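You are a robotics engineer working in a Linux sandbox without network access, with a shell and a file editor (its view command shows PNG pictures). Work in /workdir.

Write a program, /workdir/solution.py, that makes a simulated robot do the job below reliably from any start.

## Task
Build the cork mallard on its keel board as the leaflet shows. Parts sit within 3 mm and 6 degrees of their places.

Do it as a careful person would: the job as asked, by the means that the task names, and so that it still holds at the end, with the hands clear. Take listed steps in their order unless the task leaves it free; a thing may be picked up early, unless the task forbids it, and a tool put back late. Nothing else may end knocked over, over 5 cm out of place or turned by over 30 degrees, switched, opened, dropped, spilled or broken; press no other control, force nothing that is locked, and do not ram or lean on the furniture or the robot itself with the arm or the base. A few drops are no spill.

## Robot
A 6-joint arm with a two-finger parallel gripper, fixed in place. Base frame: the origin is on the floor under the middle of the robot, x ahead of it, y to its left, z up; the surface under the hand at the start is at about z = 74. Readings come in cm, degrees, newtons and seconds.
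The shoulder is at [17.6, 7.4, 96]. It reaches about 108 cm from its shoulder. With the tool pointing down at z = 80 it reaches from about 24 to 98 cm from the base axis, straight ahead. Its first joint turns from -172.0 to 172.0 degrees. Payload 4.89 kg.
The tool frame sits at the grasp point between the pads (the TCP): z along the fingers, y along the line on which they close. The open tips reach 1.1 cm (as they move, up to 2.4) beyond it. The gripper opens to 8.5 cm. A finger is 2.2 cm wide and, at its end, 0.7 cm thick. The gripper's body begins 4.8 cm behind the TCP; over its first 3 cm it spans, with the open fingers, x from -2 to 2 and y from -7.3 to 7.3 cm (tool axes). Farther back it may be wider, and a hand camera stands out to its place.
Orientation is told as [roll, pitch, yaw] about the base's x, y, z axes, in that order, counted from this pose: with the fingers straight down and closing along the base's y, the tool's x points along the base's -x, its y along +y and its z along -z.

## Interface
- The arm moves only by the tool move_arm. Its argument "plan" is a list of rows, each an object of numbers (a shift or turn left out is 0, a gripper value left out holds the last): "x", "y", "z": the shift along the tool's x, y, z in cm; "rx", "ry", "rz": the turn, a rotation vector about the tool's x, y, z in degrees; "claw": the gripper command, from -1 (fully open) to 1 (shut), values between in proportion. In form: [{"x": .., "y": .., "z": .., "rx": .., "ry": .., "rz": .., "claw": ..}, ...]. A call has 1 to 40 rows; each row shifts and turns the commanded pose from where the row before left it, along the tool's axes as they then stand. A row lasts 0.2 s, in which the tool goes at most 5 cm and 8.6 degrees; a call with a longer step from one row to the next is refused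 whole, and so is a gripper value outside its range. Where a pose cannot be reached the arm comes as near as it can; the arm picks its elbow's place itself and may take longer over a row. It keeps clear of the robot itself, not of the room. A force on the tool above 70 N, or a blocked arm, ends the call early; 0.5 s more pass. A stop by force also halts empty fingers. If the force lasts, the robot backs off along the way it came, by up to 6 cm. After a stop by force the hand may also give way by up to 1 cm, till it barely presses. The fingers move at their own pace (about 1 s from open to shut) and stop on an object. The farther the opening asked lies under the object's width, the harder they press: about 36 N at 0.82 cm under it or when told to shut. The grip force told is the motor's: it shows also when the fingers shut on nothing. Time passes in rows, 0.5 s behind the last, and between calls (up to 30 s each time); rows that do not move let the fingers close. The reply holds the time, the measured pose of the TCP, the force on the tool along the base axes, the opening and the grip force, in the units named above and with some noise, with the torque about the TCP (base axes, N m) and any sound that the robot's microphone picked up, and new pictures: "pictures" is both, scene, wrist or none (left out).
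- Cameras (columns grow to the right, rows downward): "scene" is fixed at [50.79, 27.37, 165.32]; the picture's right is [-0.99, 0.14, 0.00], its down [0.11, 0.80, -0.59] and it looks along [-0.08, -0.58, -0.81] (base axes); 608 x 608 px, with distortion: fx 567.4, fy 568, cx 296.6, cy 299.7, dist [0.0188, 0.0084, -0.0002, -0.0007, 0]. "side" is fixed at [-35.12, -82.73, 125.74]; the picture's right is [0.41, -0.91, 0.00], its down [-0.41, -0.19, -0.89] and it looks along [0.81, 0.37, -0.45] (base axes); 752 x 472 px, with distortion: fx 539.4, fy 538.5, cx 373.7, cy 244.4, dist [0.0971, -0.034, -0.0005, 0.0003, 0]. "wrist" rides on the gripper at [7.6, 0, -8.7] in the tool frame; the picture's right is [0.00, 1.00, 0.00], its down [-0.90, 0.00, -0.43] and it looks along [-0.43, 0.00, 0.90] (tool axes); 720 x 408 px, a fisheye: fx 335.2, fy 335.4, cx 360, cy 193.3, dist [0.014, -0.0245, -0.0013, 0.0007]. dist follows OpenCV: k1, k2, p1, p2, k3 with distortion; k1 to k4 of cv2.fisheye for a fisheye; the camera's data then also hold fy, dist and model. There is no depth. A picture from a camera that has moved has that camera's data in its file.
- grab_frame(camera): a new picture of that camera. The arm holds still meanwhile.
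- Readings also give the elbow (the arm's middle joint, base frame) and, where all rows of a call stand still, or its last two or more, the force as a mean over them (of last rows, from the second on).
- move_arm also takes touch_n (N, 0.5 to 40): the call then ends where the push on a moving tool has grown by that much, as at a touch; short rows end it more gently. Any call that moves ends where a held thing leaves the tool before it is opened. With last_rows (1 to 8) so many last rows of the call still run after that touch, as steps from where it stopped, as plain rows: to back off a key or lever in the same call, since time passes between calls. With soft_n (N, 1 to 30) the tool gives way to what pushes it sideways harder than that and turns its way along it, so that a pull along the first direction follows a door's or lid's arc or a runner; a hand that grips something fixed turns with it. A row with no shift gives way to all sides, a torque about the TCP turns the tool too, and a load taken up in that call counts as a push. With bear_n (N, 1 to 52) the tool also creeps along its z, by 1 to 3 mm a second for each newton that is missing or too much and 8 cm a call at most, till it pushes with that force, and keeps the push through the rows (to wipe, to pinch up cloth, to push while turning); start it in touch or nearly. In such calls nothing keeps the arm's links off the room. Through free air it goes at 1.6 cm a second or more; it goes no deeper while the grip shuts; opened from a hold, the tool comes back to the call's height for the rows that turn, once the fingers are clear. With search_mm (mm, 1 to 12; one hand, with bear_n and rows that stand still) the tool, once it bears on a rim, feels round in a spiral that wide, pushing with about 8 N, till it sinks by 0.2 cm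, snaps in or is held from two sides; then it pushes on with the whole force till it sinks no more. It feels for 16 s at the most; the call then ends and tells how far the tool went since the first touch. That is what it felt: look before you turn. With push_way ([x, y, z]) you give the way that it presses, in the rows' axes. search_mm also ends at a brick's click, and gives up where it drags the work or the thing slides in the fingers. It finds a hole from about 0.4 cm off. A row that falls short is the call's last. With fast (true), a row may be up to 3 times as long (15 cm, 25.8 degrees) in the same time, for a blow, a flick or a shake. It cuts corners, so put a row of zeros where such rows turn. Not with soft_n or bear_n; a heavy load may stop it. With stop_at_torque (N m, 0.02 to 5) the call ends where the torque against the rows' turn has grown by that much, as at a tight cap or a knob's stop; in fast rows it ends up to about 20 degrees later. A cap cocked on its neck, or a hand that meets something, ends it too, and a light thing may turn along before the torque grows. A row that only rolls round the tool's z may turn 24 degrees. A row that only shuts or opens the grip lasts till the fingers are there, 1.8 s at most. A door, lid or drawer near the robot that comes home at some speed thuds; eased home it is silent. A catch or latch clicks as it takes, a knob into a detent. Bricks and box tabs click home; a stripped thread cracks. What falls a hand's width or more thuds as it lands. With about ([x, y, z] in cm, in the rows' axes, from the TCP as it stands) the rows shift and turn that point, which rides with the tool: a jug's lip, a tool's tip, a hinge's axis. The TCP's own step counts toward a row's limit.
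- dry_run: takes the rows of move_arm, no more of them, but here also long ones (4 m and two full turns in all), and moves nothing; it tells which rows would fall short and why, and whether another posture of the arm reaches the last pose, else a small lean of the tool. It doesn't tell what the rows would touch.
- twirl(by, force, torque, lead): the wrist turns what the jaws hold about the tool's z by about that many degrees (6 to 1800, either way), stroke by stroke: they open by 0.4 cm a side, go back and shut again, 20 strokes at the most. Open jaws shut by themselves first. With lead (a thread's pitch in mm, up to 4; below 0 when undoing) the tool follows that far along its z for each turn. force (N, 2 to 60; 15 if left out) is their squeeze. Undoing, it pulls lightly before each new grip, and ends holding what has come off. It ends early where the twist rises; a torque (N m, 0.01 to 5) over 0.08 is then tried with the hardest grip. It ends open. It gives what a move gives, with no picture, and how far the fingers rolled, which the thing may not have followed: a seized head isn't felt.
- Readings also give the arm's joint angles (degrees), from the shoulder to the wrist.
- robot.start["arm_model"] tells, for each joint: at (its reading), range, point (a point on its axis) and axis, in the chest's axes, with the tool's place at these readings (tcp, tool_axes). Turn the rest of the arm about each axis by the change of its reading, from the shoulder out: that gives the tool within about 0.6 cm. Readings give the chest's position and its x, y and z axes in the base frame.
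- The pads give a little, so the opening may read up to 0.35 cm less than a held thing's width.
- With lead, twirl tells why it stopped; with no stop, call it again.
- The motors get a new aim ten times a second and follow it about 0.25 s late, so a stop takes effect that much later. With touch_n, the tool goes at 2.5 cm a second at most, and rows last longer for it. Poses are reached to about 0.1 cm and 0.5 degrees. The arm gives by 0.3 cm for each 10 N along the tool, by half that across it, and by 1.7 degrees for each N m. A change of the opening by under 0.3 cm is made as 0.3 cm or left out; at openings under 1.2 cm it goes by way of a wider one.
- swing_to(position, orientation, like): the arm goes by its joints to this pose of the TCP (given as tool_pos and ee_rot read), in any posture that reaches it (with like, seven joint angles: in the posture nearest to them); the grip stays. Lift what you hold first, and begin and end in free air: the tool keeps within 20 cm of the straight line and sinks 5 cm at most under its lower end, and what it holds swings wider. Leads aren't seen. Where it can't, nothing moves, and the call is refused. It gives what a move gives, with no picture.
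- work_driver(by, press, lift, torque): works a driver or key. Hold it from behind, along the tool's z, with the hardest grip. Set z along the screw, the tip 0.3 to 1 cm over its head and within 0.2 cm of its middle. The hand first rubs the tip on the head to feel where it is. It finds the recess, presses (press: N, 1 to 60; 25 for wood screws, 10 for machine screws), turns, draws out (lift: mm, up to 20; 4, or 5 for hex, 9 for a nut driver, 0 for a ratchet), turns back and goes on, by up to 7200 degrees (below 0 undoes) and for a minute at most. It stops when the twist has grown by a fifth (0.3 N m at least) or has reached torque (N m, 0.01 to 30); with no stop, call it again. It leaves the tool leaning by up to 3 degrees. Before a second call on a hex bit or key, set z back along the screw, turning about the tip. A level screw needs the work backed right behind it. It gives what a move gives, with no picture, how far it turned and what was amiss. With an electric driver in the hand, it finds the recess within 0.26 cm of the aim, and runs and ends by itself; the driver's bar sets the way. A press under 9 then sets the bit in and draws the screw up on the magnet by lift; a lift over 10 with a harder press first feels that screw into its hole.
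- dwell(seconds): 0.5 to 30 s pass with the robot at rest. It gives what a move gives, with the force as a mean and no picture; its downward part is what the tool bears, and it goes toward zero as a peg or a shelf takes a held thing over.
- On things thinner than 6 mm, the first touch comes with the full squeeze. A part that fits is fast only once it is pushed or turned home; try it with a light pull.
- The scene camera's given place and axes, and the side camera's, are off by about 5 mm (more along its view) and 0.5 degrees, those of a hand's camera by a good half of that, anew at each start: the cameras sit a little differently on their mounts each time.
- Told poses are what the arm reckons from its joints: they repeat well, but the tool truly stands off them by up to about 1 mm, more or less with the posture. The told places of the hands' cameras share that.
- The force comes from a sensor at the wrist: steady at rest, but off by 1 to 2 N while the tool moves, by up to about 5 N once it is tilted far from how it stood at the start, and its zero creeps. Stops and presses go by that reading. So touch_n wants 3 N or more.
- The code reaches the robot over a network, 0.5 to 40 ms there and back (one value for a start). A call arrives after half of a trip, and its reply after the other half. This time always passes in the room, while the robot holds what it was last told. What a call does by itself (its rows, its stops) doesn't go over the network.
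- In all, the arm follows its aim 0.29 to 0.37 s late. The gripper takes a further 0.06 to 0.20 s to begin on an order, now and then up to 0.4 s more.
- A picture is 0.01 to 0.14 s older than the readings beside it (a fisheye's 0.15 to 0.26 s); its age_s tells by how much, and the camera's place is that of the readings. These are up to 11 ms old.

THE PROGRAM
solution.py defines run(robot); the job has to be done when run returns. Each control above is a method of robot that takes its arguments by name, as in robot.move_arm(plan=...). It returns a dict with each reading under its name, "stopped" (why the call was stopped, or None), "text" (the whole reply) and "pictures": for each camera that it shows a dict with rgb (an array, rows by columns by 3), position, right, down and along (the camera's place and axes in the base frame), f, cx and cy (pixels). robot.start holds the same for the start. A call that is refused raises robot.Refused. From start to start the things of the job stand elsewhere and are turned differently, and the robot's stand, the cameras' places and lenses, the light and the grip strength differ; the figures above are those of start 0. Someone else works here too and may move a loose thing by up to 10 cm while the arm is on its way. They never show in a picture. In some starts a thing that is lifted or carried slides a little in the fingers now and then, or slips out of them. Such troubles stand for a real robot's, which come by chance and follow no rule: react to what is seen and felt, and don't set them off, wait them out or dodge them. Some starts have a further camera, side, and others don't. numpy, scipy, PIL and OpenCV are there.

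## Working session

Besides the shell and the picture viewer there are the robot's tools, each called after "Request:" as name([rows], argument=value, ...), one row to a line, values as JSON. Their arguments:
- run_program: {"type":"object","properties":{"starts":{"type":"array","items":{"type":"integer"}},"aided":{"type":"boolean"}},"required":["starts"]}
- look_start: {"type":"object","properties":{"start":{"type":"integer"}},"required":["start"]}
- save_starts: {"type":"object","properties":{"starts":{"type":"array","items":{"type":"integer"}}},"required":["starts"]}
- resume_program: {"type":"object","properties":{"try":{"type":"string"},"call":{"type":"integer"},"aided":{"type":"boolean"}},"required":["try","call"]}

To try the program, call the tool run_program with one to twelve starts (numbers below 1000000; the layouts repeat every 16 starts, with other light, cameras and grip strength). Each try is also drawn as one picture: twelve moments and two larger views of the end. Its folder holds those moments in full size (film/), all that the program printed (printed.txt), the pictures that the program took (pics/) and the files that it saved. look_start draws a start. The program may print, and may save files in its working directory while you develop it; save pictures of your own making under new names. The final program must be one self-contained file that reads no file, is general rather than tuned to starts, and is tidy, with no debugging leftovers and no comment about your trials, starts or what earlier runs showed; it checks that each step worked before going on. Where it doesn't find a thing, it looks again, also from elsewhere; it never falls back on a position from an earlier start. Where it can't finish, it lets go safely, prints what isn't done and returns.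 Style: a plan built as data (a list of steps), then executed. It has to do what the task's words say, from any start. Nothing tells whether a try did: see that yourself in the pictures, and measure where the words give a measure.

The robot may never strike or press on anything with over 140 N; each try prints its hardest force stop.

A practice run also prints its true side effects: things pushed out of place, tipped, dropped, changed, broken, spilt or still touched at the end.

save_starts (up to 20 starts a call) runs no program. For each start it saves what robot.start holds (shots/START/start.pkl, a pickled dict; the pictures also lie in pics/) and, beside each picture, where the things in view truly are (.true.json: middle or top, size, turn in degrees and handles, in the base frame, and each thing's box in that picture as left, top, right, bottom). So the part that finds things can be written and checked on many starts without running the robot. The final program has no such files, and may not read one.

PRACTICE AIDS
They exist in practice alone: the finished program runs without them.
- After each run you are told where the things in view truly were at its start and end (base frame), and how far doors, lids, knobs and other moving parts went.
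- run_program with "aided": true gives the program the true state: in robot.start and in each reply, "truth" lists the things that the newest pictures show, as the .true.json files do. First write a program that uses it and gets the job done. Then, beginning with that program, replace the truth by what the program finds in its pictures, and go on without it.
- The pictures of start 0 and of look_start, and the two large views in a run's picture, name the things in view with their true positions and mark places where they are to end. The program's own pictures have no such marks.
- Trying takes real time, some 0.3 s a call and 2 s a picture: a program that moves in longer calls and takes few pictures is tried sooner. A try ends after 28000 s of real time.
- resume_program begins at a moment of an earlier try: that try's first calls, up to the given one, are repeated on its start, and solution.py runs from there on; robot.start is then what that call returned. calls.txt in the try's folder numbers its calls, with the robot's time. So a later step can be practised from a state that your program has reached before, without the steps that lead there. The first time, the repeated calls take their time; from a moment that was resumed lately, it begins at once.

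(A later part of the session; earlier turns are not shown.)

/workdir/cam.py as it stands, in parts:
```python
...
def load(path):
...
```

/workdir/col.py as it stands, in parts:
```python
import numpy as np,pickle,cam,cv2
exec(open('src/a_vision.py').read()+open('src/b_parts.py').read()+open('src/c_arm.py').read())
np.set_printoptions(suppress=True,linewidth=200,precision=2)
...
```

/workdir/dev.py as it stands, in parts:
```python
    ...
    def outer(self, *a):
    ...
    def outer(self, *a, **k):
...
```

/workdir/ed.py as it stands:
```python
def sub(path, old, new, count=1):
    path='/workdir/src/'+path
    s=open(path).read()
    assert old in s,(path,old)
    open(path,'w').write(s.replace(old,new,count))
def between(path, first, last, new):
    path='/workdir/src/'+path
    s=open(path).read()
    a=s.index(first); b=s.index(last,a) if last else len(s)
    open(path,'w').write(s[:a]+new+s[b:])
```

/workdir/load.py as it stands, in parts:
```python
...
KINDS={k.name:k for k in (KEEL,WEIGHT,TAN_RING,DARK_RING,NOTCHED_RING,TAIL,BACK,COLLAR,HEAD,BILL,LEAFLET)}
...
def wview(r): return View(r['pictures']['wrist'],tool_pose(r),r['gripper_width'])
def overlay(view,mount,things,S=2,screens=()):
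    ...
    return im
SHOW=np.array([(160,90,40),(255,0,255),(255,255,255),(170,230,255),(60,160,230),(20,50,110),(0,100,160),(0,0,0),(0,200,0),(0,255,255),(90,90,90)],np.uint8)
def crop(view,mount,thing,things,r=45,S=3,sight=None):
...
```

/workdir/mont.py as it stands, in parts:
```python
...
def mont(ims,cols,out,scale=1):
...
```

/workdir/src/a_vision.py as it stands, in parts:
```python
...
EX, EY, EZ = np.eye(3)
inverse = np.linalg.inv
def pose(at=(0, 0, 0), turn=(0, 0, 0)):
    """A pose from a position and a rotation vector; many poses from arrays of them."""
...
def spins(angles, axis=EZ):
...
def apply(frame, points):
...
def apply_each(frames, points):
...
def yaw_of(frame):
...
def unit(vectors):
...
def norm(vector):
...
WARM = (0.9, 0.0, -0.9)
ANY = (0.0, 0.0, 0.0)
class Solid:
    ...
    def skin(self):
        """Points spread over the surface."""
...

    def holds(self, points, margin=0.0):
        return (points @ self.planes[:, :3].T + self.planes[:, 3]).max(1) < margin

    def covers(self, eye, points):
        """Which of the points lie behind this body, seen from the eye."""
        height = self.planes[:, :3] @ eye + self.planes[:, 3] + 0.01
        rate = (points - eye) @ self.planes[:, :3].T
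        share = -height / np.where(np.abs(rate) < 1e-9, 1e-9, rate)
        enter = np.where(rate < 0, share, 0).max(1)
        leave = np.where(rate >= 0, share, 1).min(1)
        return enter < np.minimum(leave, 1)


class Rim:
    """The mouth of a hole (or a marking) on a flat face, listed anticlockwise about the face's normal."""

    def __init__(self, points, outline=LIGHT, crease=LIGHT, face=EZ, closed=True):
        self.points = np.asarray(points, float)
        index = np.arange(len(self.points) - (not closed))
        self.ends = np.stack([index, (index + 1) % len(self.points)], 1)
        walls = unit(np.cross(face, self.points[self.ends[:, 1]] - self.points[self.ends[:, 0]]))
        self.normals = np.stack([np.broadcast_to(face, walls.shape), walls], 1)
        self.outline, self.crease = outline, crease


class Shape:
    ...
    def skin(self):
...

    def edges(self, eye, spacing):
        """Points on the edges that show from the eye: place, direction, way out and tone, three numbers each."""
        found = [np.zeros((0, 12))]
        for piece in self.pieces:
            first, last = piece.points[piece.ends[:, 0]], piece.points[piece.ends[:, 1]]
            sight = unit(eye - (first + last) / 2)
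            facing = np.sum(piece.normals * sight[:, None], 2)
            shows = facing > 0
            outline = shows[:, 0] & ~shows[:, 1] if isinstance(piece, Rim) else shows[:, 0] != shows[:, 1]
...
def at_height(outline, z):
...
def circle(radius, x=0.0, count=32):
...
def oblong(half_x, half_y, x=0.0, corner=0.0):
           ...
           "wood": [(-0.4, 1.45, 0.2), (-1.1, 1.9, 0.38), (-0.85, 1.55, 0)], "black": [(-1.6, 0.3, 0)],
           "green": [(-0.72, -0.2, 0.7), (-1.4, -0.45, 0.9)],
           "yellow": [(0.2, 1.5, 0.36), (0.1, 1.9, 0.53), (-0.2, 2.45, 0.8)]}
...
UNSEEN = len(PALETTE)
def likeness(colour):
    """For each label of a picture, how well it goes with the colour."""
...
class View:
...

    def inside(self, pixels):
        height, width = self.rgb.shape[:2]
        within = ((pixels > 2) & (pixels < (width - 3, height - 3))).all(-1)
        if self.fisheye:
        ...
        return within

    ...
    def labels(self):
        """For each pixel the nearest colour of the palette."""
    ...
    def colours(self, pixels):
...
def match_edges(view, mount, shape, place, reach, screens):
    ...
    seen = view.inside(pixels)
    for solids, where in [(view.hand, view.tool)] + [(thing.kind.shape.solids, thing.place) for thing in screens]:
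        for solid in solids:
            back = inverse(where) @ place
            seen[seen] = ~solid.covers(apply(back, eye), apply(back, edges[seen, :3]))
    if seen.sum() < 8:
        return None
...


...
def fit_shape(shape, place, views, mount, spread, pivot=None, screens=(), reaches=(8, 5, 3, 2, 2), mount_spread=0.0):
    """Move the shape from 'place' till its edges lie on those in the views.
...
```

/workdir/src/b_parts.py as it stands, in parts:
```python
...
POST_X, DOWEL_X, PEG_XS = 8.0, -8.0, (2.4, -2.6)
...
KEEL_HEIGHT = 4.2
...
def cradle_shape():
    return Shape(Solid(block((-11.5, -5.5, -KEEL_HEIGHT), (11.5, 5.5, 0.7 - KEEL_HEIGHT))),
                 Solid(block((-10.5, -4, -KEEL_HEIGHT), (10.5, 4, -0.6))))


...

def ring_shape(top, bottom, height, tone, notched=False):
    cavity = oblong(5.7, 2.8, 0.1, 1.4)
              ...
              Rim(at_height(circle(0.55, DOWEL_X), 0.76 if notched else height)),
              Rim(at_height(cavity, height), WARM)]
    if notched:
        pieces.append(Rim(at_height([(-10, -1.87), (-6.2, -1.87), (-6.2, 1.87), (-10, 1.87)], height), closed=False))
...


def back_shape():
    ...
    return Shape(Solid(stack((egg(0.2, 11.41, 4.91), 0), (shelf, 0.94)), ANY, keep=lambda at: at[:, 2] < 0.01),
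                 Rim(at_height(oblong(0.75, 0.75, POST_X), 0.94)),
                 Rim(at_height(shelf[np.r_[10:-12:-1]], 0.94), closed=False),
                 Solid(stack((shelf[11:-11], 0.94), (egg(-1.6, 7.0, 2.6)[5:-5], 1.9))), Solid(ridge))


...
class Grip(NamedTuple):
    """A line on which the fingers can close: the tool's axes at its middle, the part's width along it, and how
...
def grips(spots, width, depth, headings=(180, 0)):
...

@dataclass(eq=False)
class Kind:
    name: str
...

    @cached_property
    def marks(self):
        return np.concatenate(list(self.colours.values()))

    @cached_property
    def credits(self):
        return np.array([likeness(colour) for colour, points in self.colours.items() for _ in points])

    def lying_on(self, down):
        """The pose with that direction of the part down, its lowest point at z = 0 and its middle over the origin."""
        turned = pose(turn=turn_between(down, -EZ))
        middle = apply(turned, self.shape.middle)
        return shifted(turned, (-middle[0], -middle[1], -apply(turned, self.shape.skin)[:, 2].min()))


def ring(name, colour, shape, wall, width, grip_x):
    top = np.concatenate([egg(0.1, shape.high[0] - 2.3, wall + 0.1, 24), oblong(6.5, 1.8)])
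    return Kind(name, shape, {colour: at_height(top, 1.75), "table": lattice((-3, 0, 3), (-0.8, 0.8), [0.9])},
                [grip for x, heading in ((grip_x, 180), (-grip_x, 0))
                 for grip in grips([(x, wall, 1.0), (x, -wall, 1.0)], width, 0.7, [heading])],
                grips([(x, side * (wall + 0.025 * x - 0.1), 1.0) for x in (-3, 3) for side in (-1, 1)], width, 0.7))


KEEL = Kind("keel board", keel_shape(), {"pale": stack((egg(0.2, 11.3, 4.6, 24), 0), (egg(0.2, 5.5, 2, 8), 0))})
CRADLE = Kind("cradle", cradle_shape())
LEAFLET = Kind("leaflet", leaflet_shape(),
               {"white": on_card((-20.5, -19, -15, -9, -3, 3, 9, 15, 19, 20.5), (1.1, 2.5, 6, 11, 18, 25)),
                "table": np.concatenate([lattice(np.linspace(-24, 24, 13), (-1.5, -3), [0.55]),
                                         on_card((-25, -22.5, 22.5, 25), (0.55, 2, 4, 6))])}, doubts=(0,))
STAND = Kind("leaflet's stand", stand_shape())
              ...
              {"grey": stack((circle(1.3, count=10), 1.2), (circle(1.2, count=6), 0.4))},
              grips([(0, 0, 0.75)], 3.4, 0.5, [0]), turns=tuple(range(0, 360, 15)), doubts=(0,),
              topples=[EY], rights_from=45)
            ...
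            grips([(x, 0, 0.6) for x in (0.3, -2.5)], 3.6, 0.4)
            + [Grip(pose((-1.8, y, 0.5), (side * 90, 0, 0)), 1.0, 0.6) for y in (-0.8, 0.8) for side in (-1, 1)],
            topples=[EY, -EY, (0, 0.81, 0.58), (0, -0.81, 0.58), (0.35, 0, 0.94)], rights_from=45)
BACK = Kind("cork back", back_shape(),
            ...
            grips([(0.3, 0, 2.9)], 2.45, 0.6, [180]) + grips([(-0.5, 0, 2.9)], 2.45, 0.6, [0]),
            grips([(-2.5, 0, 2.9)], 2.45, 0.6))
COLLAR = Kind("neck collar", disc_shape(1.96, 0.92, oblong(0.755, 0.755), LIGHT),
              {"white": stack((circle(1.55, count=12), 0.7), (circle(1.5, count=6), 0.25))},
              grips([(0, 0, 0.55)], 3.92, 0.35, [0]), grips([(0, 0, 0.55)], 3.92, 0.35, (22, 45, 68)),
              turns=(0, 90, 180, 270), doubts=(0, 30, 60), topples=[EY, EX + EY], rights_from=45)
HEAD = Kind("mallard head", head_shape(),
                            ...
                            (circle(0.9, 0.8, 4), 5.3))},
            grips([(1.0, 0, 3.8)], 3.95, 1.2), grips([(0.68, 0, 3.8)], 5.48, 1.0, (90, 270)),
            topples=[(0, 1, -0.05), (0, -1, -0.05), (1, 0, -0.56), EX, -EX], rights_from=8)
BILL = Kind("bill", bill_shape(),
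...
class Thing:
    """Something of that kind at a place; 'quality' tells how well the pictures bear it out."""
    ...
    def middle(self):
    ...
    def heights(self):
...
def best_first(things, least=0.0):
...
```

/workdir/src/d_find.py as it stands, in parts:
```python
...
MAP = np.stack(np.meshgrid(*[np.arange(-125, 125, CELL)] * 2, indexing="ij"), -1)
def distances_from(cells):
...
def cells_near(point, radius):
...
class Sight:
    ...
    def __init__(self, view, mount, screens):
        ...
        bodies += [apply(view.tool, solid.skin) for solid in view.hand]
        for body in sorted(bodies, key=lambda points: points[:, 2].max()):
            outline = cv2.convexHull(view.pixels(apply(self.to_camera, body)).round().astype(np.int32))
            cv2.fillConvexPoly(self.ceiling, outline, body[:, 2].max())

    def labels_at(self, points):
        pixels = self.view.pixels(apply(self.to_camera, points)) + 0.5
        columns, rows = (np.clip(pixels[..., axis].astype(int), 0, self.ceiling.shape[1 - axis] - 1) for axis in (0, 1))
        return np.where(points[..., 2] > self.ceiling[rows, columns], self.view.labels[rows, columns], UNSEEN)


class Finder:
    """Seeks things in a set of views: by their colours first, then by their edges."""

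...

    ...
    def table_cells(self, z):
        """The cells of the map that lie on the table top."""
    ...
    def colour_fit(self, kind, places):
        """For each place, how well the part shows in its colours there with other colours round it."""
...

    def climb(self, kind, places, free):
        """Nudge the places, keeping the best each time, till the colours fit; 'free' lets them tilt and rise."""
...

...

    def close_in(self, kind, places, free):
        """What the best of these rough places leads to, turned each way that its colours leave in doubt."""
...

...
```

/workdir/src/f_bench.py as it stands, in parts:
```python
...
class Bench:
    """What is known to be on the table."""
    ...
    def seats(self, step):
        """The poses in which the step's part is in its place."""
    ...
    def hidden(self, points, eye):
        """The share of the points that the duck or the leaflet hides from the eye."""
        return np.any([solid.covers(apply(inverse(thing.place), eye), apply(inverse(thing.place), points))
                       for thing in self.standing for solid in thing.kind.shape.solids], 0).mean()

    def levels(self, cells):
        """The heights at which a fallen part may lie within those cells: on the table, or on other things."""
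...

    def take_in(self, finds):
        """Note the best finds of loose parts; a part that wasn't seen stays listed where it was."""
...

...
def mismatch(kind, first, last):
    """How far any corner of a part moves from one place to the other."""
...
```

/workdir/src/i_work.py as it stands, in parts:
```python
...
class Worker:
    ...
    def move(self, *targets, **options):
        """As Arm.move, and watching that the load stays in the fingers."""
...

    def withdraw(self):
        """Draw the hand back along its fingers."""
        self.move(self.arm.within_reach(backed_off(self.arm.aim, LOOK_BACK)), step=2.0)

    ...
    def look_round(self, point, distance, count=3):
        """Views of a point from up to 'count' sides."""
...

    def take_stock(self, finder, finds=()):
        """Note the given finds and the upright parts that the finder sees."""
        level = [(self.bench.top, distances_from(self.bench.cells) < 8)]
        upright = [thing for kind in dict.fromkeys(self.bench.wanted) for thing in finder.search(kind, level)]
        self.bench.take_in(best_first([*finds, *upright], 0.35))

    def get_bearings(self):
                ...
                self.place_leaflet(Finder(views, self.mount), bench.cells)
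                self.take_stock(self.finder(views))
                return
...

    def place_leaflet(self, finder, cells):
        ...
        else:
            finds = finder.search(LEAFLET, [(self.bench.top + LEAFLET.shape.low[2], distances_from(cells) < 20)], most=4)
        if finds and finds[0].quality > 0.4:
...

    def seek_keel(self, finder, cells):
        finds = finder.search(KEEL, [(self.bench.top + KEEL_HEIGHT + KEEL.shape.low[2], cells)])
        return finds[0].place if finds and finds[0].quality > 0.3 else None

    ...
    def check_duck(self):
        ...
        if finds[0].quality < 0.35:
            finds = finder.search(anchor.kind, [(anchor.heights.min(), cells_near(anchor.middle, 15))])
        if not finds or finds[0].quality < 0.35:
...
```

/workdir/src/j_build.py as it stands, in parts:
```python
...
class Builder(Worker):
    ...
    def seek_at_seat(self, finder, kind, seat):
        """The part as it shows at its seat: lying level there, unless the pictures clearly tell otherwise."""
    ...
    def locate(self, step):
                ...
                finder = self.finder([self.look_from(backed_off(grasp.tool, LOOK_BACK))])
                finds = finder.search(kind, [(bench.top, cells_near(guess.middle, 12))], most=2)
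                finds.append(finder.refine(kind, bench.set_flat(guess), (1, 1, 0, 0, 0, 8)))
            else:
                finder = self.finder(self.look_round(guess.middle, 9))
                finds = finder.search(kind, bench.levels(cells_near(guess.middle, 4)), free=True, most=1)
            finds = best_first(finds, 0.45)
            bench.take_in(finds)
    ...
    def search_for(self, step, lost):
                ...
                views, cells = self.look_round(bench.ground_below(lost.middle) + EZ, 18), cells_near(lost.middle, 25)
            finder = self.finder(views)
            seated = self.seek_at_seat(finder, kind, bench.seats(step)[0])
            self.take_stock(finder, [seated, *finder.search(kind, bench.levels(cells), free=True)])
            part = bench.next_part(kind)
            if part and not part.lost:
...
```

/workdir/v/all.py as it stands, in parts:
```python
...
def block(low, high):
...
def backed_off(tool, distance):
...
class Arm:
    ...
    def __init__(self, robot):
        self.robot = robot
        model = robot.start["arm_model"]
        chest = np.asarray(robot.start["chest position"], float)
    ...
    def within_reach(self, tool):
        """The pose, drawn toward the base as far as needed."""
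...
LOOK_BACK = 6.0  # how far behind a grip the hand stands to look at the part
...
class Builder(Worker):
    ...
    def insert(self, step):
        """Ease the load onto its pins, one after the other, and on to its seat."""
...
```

```bash
cd /workdir && python - <<'E'
from ed import *
between('a_vision.py','    def covers(self, eye, points):','class Rim:','''    def crossing(self, eye, points):
        """At what shares of the way from the eye to each point the line of sight enters and leaves this body."""
        height = self.planes[:, :3] @ eye + self.planes[:, 3] + 0.01
        rate = (points - eye) @ self.planes[:, :3].T
        share = -height / np.where(np.abs(rate) < 1e-9, 1e-9, rate)
        return np.where(rate < 0, share, 0).max(1), np.minimum(np.where(rate >= 0, share, 1).min(1), 1)

    def covers(self, eye, points):
        """Which of the points lie behind this body, seen from the eye."""
        return np.less(*self.crossing(eye, points))


''')
sub('a_vision.py','''    def edges(self, eye, spacing):''','''    @cached_property
    def facets(self):
        """A hundred or so points spread evenly over the surface, and the normals there."""
        found = []
        for solid in self.solids:
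            points = solid.skin[len(solid.points):]
            for other in {*self.solids, self.hollow} - {solid, None}:
                points = points[~other.holds(points, 0.02)]
            found.append(np.hstack([points, solid.planes[solid.heights(points).argmax(1), :3]]))
        left, chosen = np.concatenate(found), [0]
        gaps = np.full(len(left), np.inf)
        while len(chosen) < 120:
            gaps = np.minimum(gaps, np.linalg.norm((left - left[chosen[-1]]) * (1, 1, 1, *[self.radius / 20] * 3), axis=1))
            chosen.append(gaps.argmax())
        return left[chosen, :3], left[chosen, 3:]

    def covers(self, eye, points):
        """Which of the points lie behind this shape, seen from the eye."""
        enter, leave = np.moveaxis([solid.crossing(eye, points) for solid in self.solids], 1, 0)
        if self.hollow:
            first, last = self.hollow.crossing(eye, points)
            return ((enter < leave) & ((enter < first) | (leave > last))).any(0)
        return (enter < leave).any(0)

    def edges(self, eye, spacing):''')
sub('a_vision.py','''    def holds(self, points, margin=0.0):
        return (points @ self.planes[:, :3].T + self.planes[:, 3]).max(1) < margin
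''','''    def heights(self, points):
        """How far each point is above each face."""
        return points @ self.planes[:, :3].T + self.planes[:, 3]

    def holds(self, points, margin=0.0):
        return self.heights(points).max(1) < margin
''')
sub('a_vision.py',"height = self.planes[:, :3] @ eye + self.planes[:, 3] + 0.01","height = self.heights(eye) + 0.01")
sub('a_vision.py','''           "green": [(-0.72''','''           "blue": [(-0.27, -0.52, -0.23)], "green": [(-0.72''')
sub('a_vision.py','''    for solids, where in [(view.hand, view.tool)] + [(thing.kind.shape.solids, thing.place) for thing in screens]:
        for solid in solids:
            back = inverse(where) @ place
            seen[seen] = ~solid.covers(apply(back, eye), apply(back, edges[seen, :3]))
''','''    for body, where in [(solid, view.tool) for solid in view.hand] + [(thing.kind.shape, thing.place) for thing in screens]:
        back = inverse(where) @ place
        seen[seen] = ~body.covers(apply(back, eye), apply(back, edges[seen, :3]))
''')
sub('f_bench.py','''        return np.any([solid.covers(apply(inverse(thing.place), eye), apply(inverse(thing.place), points))
                       for thing in self.standing for solid in thing.kind.shape.solids], 0).mean()''',
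'''        return np.any([thing.kind.shape.covers(apply(inverse(thing.place), eye), apply(inverse(thing.place), points))
                       for thing in self.standing], 0).mean()''')
sub('b_parts.py','''              Rim(at_height(cavity, height), WARM)]
''','''              Rim(at_height(cavity, height), WARM),
              *[underside(mouth) for mouth in (oblong(0.757, 0.757, POST_X), circle(0.55, DOWEL_X), cavity)]]
''')
sub('b_parts.py','''def ring_shape(''','''def underside(mouth):
    return Rim(at_height(mouth[::-1], 0), ANY, ANY, -EZ)


def ring_shape(''')
sub('b_parts.py','''                 Rim(at_height(oblong(0.75, 0.75, POST_X), 0.94)),
''','''                 Rim(at_height(oblong(0.75, 0.75, POST_X), 0.94)), underside(oblong(0.75, 0.75, POST_X)),
''')
sub('b_parts.py','''    def lying_on(self, down):''','''    @cached_property
    def looks(self):
        """For each label of a picture, how well it goes with this kind; the large ones are painted in many colours."""
        own = [likeness(colour) for colour in self.colours or ["wood"] if colour != "table"]
        return np.maximum(np.max(own, 0), (0.5 if self.shape.radius > 10 else 0.1) * (1 - likeness("table")))

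    def lying_on(self, down):''')
E
cat > src/f_hunt.py <<'E'


# ---------------------------------------------------------------- finding a part that has fallen

class Hunt:
    """Seeks a part that may lie any way, in what the views show beyond the things that are known."""

    def __init__(self, kind, views, mount, bench):
        self.kind, self.views, self.mount, self.bench = kind, views, mount, bench
        self.known = bench.standing + [thing for thing in bench.loose if not thing.lost]
        self.cameras = [inverse(view.camera(mount)) for view in views]
        self.gains = [self.gain_picture(view, camera) for view, camera in zip(views, self.cameras)]
        self.chance = np.random.default_rng(0)

    def gain_picture(self, view, camera):
        """For each pixel, how much better the part explains its colour than what should show there."""
        def region(points):
            return view.region(apply(camera, points))

        own, blue = self.kind.looks[view.labels], likeness("table")[view.labels]
        expected = np.where(region(at_height(MAP[self.bench.cells], self.bench.top)), blue, np.maximum(own, blue))
        for thing in self.known:
            within = np.any([region(apply(thing.place, solid.skin)) for solid in thing.kind.shape.solids], 0)
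            looks = np.minimum(thing.kind.looks[view.labels], own + 0.15)
            expected = np.where(within, np.maximum(expected, looks), expected)
        hand = np.any([region(apply(view.tool, solid.skin)) for solid in view.hand], 0)
        return np.where(hand | (view.labels == UNSEEN), 0, own - expected)

    def evidence(self, places):
        """For each place, the gain over the part's faces that show there, and how much of them shows."""
        points, normals = self.kind.shape.facets
        gain, area = np.zeros((2, len(places)))
        for view, camera, gains in zip(self.views, self.cameras, self.gains):
            frames = camera @ places
            seen = apply_each(frames, points)
            facing = np.maximum(-np.sum(unit(seen) * (normals @ np.swapaxes(frames[:, :3, :3], 1, 2)), -1), 0)
            gain += np.sum(facing * gains[view.index(seen)], 1)
            area += facing.sum(1)
        return gain, area

    def above_table(self, places, settled=False):
        """The places, raised out of the table; those that are 'settled' are also lowered onto it."""
        sunk = self.bench.top - apply_each(places, self.kind.shape.corners)[..., 2].min(1)
        return pose(np.outer(np.where(settled, sunk, np.maximum(sunk, 0)), EZ)) @ places

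    def scatter(self, cells, count=8000):
        """Random places of the part that meet a spot where something unexplained shows in the views."""
        kind, chance = self.kind, self.chance
        spots = np.concatenate([at_height(MAP[cells], self.bench.top + z) for z in np.arange(0.7, 18, 1.2)])
        shares = np.mean([gains[view.index(apply(camera, spots))]
                          for view, camera, gains in zip(self.views, self.cameras, self.gains)], 0)
        weights = np.maximum(shares - 0.2, 1e-4) ** 3
        spots = spots[chance.choice(len(spots), count, p=weights / weights.sum())]
        rests = np.array([kind.lying_on(down) for down in [-EZ, *kind.topples]])
        resting = chance.random(count) < 0.4
        turns = np.where(resting[:, None, None], spins(chance.uniform(0, 360, count)) @ chance.choice(rests, count),
                         pose(turn=Rotation.from_quat(chance.normal(size=(count, 4))).as_rotvec(degrees=True)))
        anchors = apply_each(turns, chance.choice(kind.shape.facets[0], count)[:, None])[:, 0]
        return self.above_table(pose(spots - anchors) @ turns, resting & (spots[:, 2] < self.bench.top + 4))

    def climb(self, places):
        """Nudge each of the best places toward more gain, and weed out the worse ones as it goes."""
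        shape = self.kind.shape
        for count, share in ((300, 1), (200, 1), (140, 0.8), (100, 0.6), (70, 0.5), (50, 0.4), (40, 0.3), (30, 0.2)):
            places = places[np.argsort(-self.evidence(places)[0])[:count]]
            for _ in range(2):
                nudges = self.chance.normal(size=(6, count, 6)) * share * ([0.35 + 0.08 * shape.radius] * 3 + [10] * 3)
                middles = apply_each(places, shape.middle[None])[:, 0]
                copies = (pose(middles + nudges[..., :3], nudges[..., 3:]) @ pose(-middles) @ places).reshape(-1, 4, 4)
                copies = np.concatenate([places, self.above_table(copies)])
                places = copies.reshape(7, count, 4, 4)[self.evidence(copies)[0].reshape(7, -1).argmax(0), np.arange(count)]
        return places[np.argsort(-self.evidence(places)[0])]

    def refine(self, place):
        shape = self.kind.shape
        fit = fit_shape(shape, place, self.views, self.mount, (1, 1, 1, 8, 8, 8), pose(apply(place, shape.middle)),
                        self.known, (12, 8, 5, 3, 2, 2))
        gain, area = self.evidence(fit.place[None])
        return Thing(self.kind, fit.place, fit.score * float(np.clip(gain[0] / area[0] / 0.6, 0, 1)) ** 0.5)

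    def search(self, cells):
        """The likeliest finds within those cells of the map, best first."""
        shape, starts = self.kind.shape, []
        flips = pose(shape.middle, 180 * np.eye(4, 3)) @ pose(-shape.middle)
        for place in (self.climb(self.scatter(cells))[:, None] @ flips).reshape(-1, 4, 4):
            if len(starts) < 24 and all(mismatch(self.kind, place, start) > 0.25 * shape.radius for start in starts):
                starts.append(place)
        return best_first([self.refine(start) for start in starts])
E
python - <<'E'
import sys; sys.path.insert(0,'/workdir')
from ed import *
sub('a_vision.py','''    def inside(self, pixels):''','''    def index(self, points):
        """The rows and columns at which points, given in the camera's frame, show."""
        pixels = self.pixels(points) + 0.5
        return tuple(np.clip(pixels[..., 1 - axis].astype(int), 0, self.rgb.shape[axis] - 1) for axis in (0, 1))

    def region(self, points):
        """The pixels within the outline of these points, given in the camera's frame."""
        picture = np.zeros(self.rgb.shape[:2], np.uint8)
        return cv2.fillConvexPoly(picture, cv2.convexHull(self.pixels(points).round().astype(np.int32)), 1) > 0

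    def inside(self, pixels):''')
between('d_find.py','''        for body in sorted(bodies''','class Finder','''        for body in sorted(bodies, key=lambda points: points[:, 2].max()):
            self.ceiling[view.region(apply(self.to_camera, body))] = body[:, 2].max()

    def labels_at(self, points):
        index = self.view.index(apply(self.to_camera, points))
        return np.where(points[..., 2] > self.ceiling[index], self.view.labels[index], UNSEEN)


''')
E
sed -i 's/(0,0,0),(0,200,0)/(0,0,0),(255,0,0),(0,200,0)/' load.py
cat >> load.py <<'E'
ALLK={k.name:k for k in (*KINDS.values(),CRADLE,STAND)}
def load_free(path):
    d=pickle.load(open(path,'rb'))
    V=[wview(r) for r in d['views']]
    b=Bench([]); b.top=d['top']
    un=lambda a:np.unpackbits(a)[:MAP.shape[0]*MAP.shape[1]].reshape(MAP.shape[:2])>0
    st=[Thing(ALLK[n],p) for n,p in d['standing']]
    b.leaflet=[t for t in st if t.kind is STAND]; b.built=[t for t in st if t.kind is not STAND]
    b.loose=[Thing(ALLK[n],p,q) for n,p,q in d['loose']]
    b.cells=un(d['table']) if 'table' in d else Finder(V,d['mount']).table_cells(b.top)
    return KINDS[d['kind']],V,d['mount'],b,un(d['cells'])
E
cat > h1.py <<'E'
from load import *
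ims=[]
for f in sys.argv[1:]:
    kind,V,mount,b,cells=load_free('runs/'+f+'.pkl')
    t=time.time();H=Hunt(kind,V,mount,b);t1=time.time()-t;r=H.search(cells)
    print(f,kind.name,f'{t1:.1f} {time.time()-t:.1f}s')
    for a in r[:4]:
        g,ar=H.evidence(a.place[None]);print(f'   q{a.quality:.2f} g{g[0]:.0f}/{ar[0]:.0f} {a.middle} yaw{yaw_of(a.place):.0f} tilt{a.tilt:.0f} low{a.heights.min()-b.top:.1f}')
    for v,g in zip(V,H.gains):
        ims+=[overlay(v,mount,r[:1],1,H.known),cv2.cvtColor(np.clip(128+127*g,0,255).astype(np.uint8),cv2.COLOR_GRAY2BGR)]
mont(ims[:6],2,'v/m.png',1)
E
python h1.py 011_start6/free01 011_start6/free02 011_start6/free03 011_start1/free02 011_start1/free04 010_start2/free01 010_start0/free01 010_start0/free02
```

```text
011_start6/free01 notched cork ring 0.1 5.2s
   q0.55 g20/54 [ 61.1  -56.26  79.26] yaw-169 tilt69 low-0.3
   q0.55 g20/54 [ 61.1  -56.26  79.26] yaw-169 tilt69 low-0.2
   q0.54 g20/54 [ 61.01 -56.28  79.25] yaw-169 tilt69 low-0.3
   q0.43 g20/51 [ 60.93 -56.26  79.3 ] yaw9 tilt69 low-0.4
011_start6/free02 notched cork ring 0.1 4.2s
   q0.38 g17/68 [ 61.06 -56.41  79.05] yaw-169 tilt69 low-0.5
   q0.32 g20/66 [ 61.15 -56.45  78.43] yaw-170 tilt69 low-0.9
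   q0.27 g19/64 [ 61.11 -56.51  78.07] yaw10 tilt68 low-1.6
   q0.24 g15/62 [ 60.55 -56.32  79.16] yaw-169 tilt112 low0.1
011_start6/free03 notched cork ring 0.1 6.4s
   q0.24 g26/102 [ 61.34 -55.35  79.04] yaw-169 tilt120 low0.4
   q0.22 g20/105 [ 61.02 -56.21  80.7 ] yaw-168 tilt70 low0.4
   q0.21 g24/105 [ 60.65 -55.61  78.71] yaw11 tilt119 low-0.2
   q0.20 g18/100 [ 61.85 -55.81  79.  ] yaw11 tilt72 low-1.4
011_start1/free02 mallard head 0.1 4.3s
   q0.79 g79/81 [ 75.09 -52.22  75.97] yaw68 tilt87 low-0.1
   q0.79 g79/81 [ 75.09 -52.22  75.97] yaw68 tilt86 low-0.1
   q0.70 g77/82 [ 75.08 -52.24  76.03] yaw68 tilt91 low0.0
   q0.44 g57/88 [ 75.21 -51.92  75.98] yaw-110 tilt87 low-0.0
011_start1/free04 mallard head 0.1 4.0s
   q0.77 g85/88 [ 71.09 -51.64  75.88] yaw-108 tilt90 low-0.1
   q0.77 g86/88 [ 71.09 -51.65  75.88] yaw-109 tilt90 low-0.2
   q0.77 g83/88 [ 71.09 -51.64  75.88] yaw-108 tilt90 low-0.1
   q0.77 g84/88 [ 71.09 -51.65  75.88] yaw-108 tilt90 low-0.2
010_start2/free01 ballast weight 0.1 3.0s
   q0.86 g81/102 [ 39.54 -56.56  74.64] yaw-143 tilt1 low-0.1
   q0.85 g80/102 [ 39.54 -56.57  74.64] yaw37 tilt1 low-0.1
   q0.85 g78/102 [ 39.52 -56.56  74.65] yaw172 tilt1 low-0.1
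   q0.84 g78/102 [ 39.54 -56.56  74.64] yaw-84 tilt1 low-0.1
010_start0/free01 ballast weight 0.1 3.0s
   q0.90 g74/103 [ 37.42 -39.74  74.7 ] yaw-159 tilt0 low-0.0
   q0.90 g74/102 [ 37.42 -39.75  74.7 ] yaw-62 tilt1 low-0.1
   q0.89 g74/102 [ 37.41 -39.74  74.71] yaw-17 tilt1 low-0.1
   q0.89 g74/101 [ 37.42 -39.74  74.7 ] yaw21 tilt0 low-0.1
010_start0/free02 ballast weight 0.1 3.1s
   q0.90 g77/101 [ 37.42 -39.78  74.66] yaw2 tilt1 low-0.1
   q0.90 g76/102 [ 37.41 -39.77  74.67] yaw-153 tilt1 low-0.1
   q0.90 g79/101 [ 37.41 -39.77  74.67] yaw26 tilt1 low-0.1
   q0.89 g76/103 [ 37.41 -39.76  74.67] yaw-130 tilt1 low-0.1
```

View /workdir/v/m.png

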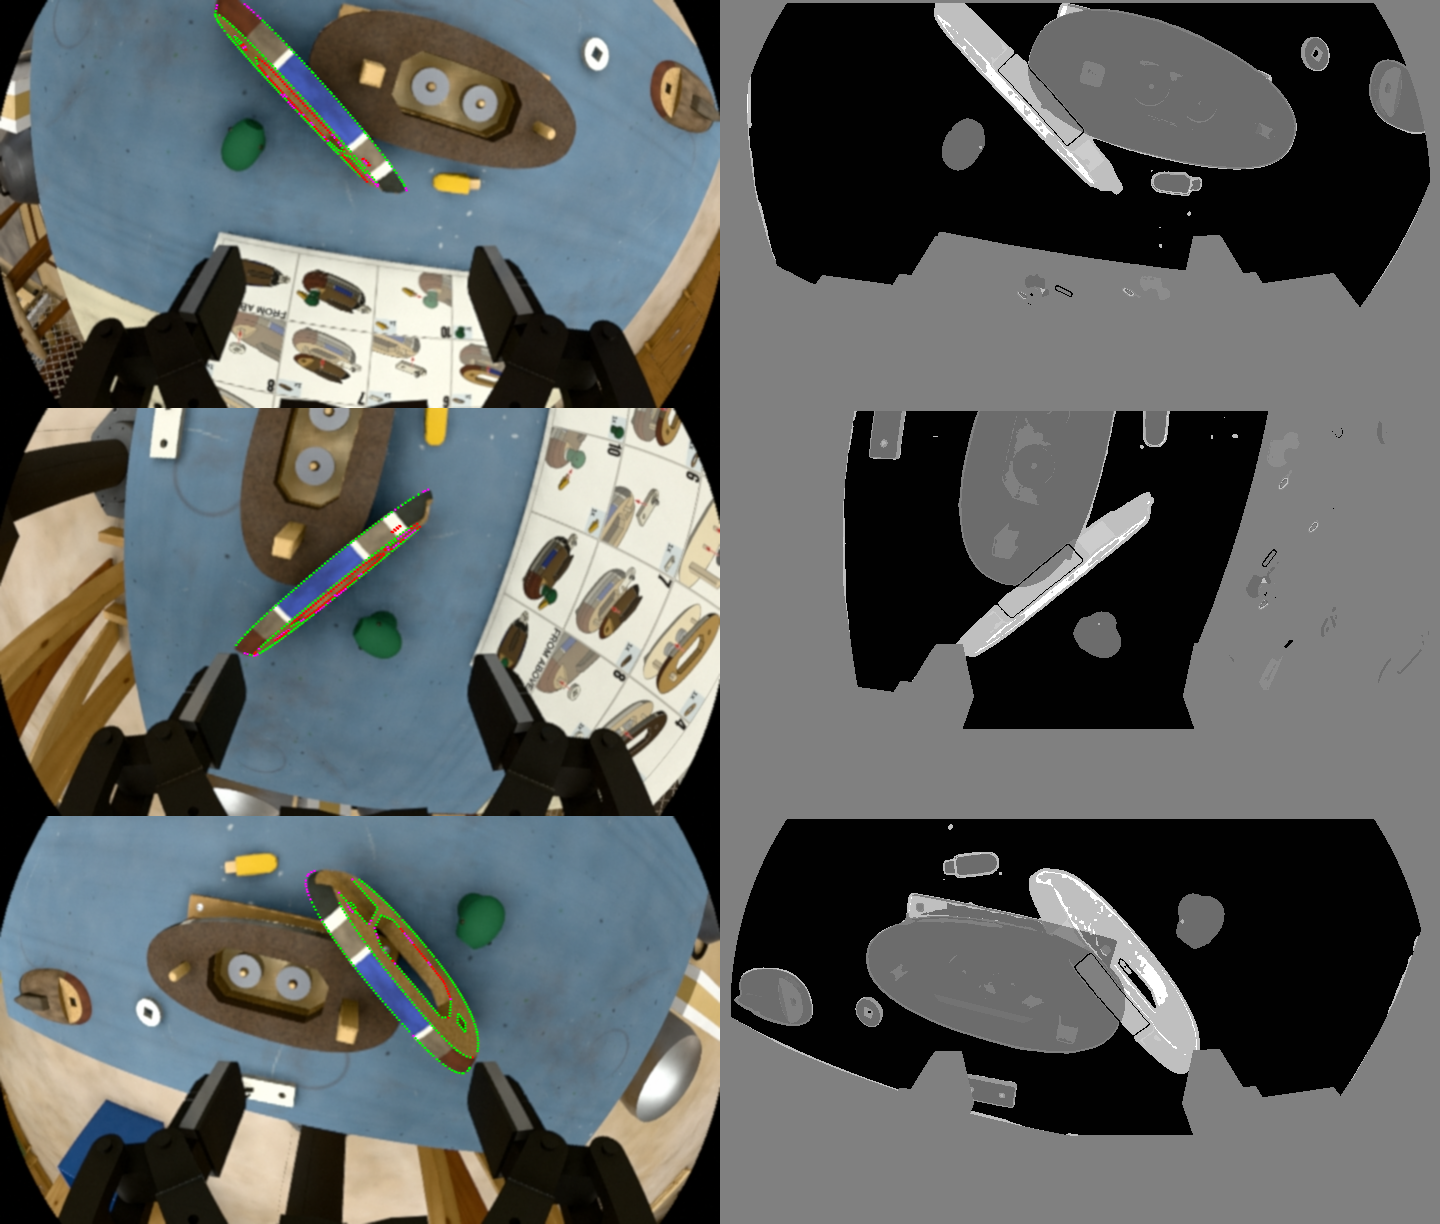

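```bash
cd /workdir && python - <<'E'
from ed import *
import pickle
s=pickle.load(open('shots/0/start.pkl','rb')); print(s['arm_model']['range'], s['arm_model']['at'])
# --- finder: upright only
between('d_find.py','    def climb(self, kind, places, free):','    def refine(','''    def climb(self, kind, places):
        """Nudge the places, keeping the best each time, till the colours fit."""
        scale = np.array([1, 1, 0, 0, 0, 0]) * (0.35 + 0.05 * kind.shape.radius) + (0, 0, 0, 0, 0, 7)
        for share in (1.0, 1.0, 0.8, 0.6, 0.4, 0.25):
            copies = np.repeat(places, 10, 0)
            places = np.concatenate([places, kind.nudged(copies, self.chance.normal(size=(len(copies), 6)) * scale * share)])
            places = places[np.argsort(-self.colour_fit(kind, places))[:8]]
        return places[0]

''')
between('d_find.py','    def close_in(',None,'''    def search(self, kind, level, cells, most=3):
        """The likeliest finds of a kind standing upright at that level within those cells of the map, best first."""
        seeds = self.seeds(kind, cells, level)
        if not len(seeds):
            return []
        places = pose(seeds) @ (spins(range(0, 360, 15)) @ kind.lying_on(-EZ))[:, None]
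        if len(seeds) > 250:
            best = np.argsort(-np.max([self.colour_fit(kind, row) for row in places[::3]], 0))[:250]
            seeds, places = seeds[best], places[:, best]
        scores = np.array([self.colour_fit(kind, row) for row in places])
        floor = max(0.2, 0.55 * scores.max())
        finds = []
        while len(finds) < most and scores.max() > floor:
            near = np.linalg.norm(seeds - seeds[scores.max(0).argmax()], axis=1) < 1.5 + 0.4 * kind.shape.radius
            start = self.climb(kind, places[:, near].reshape(-1, 4, 4)[np.argsort(-scores[:, near].ravel())[:16]])
            trials = kind.nudged(start, np.outer(kind.doubts, (0, 0, 0, 0, 0, 1)))
            finds.append(best_first([self.refine(kind, trial, (1, 1, 0, 0, 0, 8)) for trial in trials])[0])
            scores[:, near] = 0
        return best_first(finds)
''')
sub('b_parts.py','''    def lying_on(self, down):''','''    def nudged(self, places, nudges):
        """The places shifted, and turned about the part's middle, by six numbers each."""
        middles = apply_each(places, self.shape.middle[None])[..., 0, :]
        return pose(middles + nudges[..., :3], nudges[..., 3:]) @ pose(-middles) @ places

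    def lying_on(self, down):''')
between('f_hunt.py','                middles = apply_each','                places = copies','''                copies = np.concatenate([places, self.above_table(self.kind.nudged(places, nudges).reshape(-1, 4, 4))])
''')
sub('f_hunt.py','''        shape = self.kind.shape
        for count''','''        scale = np.repeat((0.35 + 0.08 * self.kind.shape.radius, 10), 3)
        for count''')
sub('f_hunt.py','''share * ([0.35 + 0.08 * shape.radius] * 3 + [10] * 3)''','share * scale')
sub('f_hunt.py','area[0] / 0.6','area[0] / 0.4')
sub('f_hunt.py','''            looks = np''','''            within = cv2.dilate(within.astype(np.uint8), np.ones((5, 5))) > 0
            looks = np''')
sub('b_parts.py','block((-11.5, -5.5, -KEEL_HEIGHT), (11.5, 5.5, 0.7 - KEEL_HEIGHT))','block((-11.8, -5.8, -KEEL_HEIGHT), (11.8, 5.8, 0.7 - KEEL_HEIGHT))')
between('f_bench.py','    def levels(self, cells):','    def take_in','')
# --- worker
sub('i_work.py','''    def take_stock(self, finder, finds=()):
        """Note the given finds and the upright parts that the finder sees."""
        level = [(self.bench.top, distances_from(self.bench.cells) < 8)]
        upright = [thing for kind in dict.fromkeys(self.bench.wanted) for thing in finder.search(kind, level)]
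        self.bench.take_in(best_first([*finds, *upright], 0.35))
''','''    def take_stock(self, views, but=None):
        """Note the parts that stand upright on the table in these views."""
        bench, finder = self.bench, self.finder(views)
        cells = distances_from(bench.cells) < 8
        bench.take_in(best_first([thing for kind in dict.fromkeys(bench.wanted) if kind is not but
                                  for thing in finder.search(kind, bench.top, cells)], 0.35))
''')
sub('i_work.py','self.take_stock(self.finder(views))','self.take_stock(views)')
sub('i_work.py','finder.search(LEAFLET, [(self.bench.top + LEAFLET.shape.low[2], distances_from(cells) < 20)], most=4)','finder.search(LEAFLET, self.bench.top + LEAFLET.shape.low[2], distances_from(cells) < 20, most=4)')
sub('i_work.py','[(self.bench.top + KEEL_HEIGHT + KEEL.shape.low[2], cells)]','self.bench.top + KEEL_HEIGHT + KEEL.shape.low[2], cells')
sub('i_work.py','[(anchor.heights.min(), cells_near(anchor.middle, 15))]','anchor.heights.min(), cells_near(anchor.middle, 15)')
sub('i_work.py','''    def withdraw(self):
        """Draw the hand back along its fingers."""
        self.move(self.arm.within_reach(backed_off(self.arm.aim, LOOK_BACK)), step=2.0)''','''    def withdraw(self, distance=LOOK_BACK):
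        """Draw the hand back along its fingers."""
        self.move(self.arm.within_reach(backed_off(self.arm.aim, distance)), step=2.0)''')
# --- builder
sub('j_build.py','finder.search(kind, [(bench.top, cells_near(guess.middle, 12))], most=2)','finder.search(kind, bench.top, cells_near(guess.middle, 12), most=2)')
sub('j_build.py','''                finder = self.finder(self.look_round(guess.middle, 9))
                finds = finder.search(kind, bench.levels(cells_near(guess.middle, 4)), free=True, most=1)
''','''                views = self.look_round(guess.middle, 7 + 0.6 * kind.shape.radius)
                finds = Hunt(kind, views, self.mount, bench).search(cells_near(guess.middle, 3 + kind.shape.radius), guess)
''')
sub('j_build.py','''            finder = self.finder(views)
            seated = self.seek_at_seat(finder, kind, bench.seats(step)[0])
            self.take_stock(finder, [seated, *finder.search(kind, bench.levels(cells), free=True)])
''','''            self.take_stock(views, but=kind)
            seated = self.seek_at_seat(self.finder(views), kind, bench.seats(step)[0])
            bench.take_in(best_first([seated, *Hunt(kind, views, self.mount, bench).search(cells)], 0.3))
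''')
sub('f_hunt.py','''    def search(self, cells):
        """The likeliest finds within those cells of the map, best first."""
        shape, starts = self.kind.shape, []
''','''    def search(self, cells, guess=None):
        """The likeliest finds within those cells of the map, best first."""
        shape, starts = self.kind.shape, [guess.place] if guess else []
''')
# --- grips
sub('b_parts.py','''@dataclass(eq=False)
class Kind:''','''def face_grips(spots, width, depth):
    """Grips that close on the top and the underside."""
    return [Grip(pose(spot, (side * 90, 0, 0)), width, depth) for spot in spots for side in (-1, 1)]


@dataclass(eq=False)
class Kind:''')
sub('b_parts.py','''for x in (-3, 3) for side in (-1, 1)], width, 0.7))''','''for x in (-3, 3) for side in (-1, 1)], width, 0.7)
                + face_grips([(x, side * (wall - 0.1 * abs(x)), 0.88) for x in (0, 6, -6) for side in (-1, 1)]
                             + [(10.4, 0, 0.88)], 1.75, 0.7), rights_from=65)''')
sub('b_parts.py','''            + [Grip(pose((-1.8, y, 0.5), (side * 90, 0, 0)), 1.0, 0.6) for y in (-0.8, 0.8) for side in (-1, 1)],
''','''            + face_grips([(-1.8, -0.8, 0.5), (-1.8, 0.8, 0.5), (0.6, 0, 0.5)], 1.0, 0.6) + grips([(-4.7, 0, 2.1)], 0.72, 0.6),
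''')
sub('b_parts.py','''            grips([(-2.5, 0, 2.9)], 2.45, 0.6))''','''            grips([(-2.5, 0, 2.9)], 2.45, 0.6)
            + face_grips([(x, y, 1.75) for x in (0, -3) for y in (-0.4, 0.4)], 3.5, 0.5)
            + face_grips([(8.3, -1.9, 0.47), (8.3, 1.9, 0.47)], 0.94, 0.7),
            topples=[(0, 0.62, 0.78), (0, -0.62, 0.78), EZ], rights_from=55)''')
sub('b_parts.py','''grips([(0.68, 0, 3.8)], 5.48, 1.0, (90, 270)),''','''
            grips([(0.68, 0, 3.8)], 5.48, 1.0, (90, 270)) + face_grips([(0.75, 0, 2.98)], 5.95, 0.8),''')
sub('b_parts.py','''3.95, 1.2), 
''','''3.95, 1.2),
''')
sub('b_parts.py','''grips([(0, 0, 0.75)], 3.4, 0.5, [0]), turns''','''grips([(0, 0, 0.75)], 3.4, 0.5, [0]), face_grips([(0.6, 0, 0.69)], 1.38, 0.6),
              turns''')
sub('b_parts.py','''grips([(0, 0, 0.55)], 3.92, 0.35, [0]), grips([(0, 0, 0.55)], 3.92, 0.35, (22, 45, 68)),''','''grips([(0, 0, 0.55)], 3.92, 0.35, [0]),
              grips([(0, 0, 0.55)], 3.92, 0.35, (22, 45, 68)) + face_grips([(0.9, 0, 0.46)], 0.92, 0.7),''')
E
grep -n "topples\|turns=" src/b_parts.py
```

```text
[[-170.0, 170.0], [-95.0, 112.0], [0.0, 0.0], [2.0, 164.0], [-66.0, 273.0], [-170.0, 170.0], [-175.0, 175.0]] [-57.54, 2.55, 0.0, 99.31, 102.01, 90.0, -57.54]
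126:    topples: tuple = ()  # its directions that can point down after a fall
175:              turns=tuple(range(0, 360, 15)), doubts=(0,),
176:              topples=[EY], rights_from=45)
188:            topples=[EY, -EY, (0, 0.81, 0.58), (0, -0.81, 0.58), (0.35, 0, 0.94)], rights_from=45)
196:            topples=[(0, 0.62, 0.78), (0, -0.62, 0.78), EZ], rights_from=55)
201:              turns=(0, 90, 180, 270), doubts=(0, 30, 60), topples=[EY, EX + EY], rights_from=45)
207:            topples=[(0, 1, -0.05), (0, -1, -0.05), (1, 0, -0.56), EX, -EX], rights_from=8)
213:            topples=[EY, -EY, (0.33, 0, 0.94)], rights_from=25)
```

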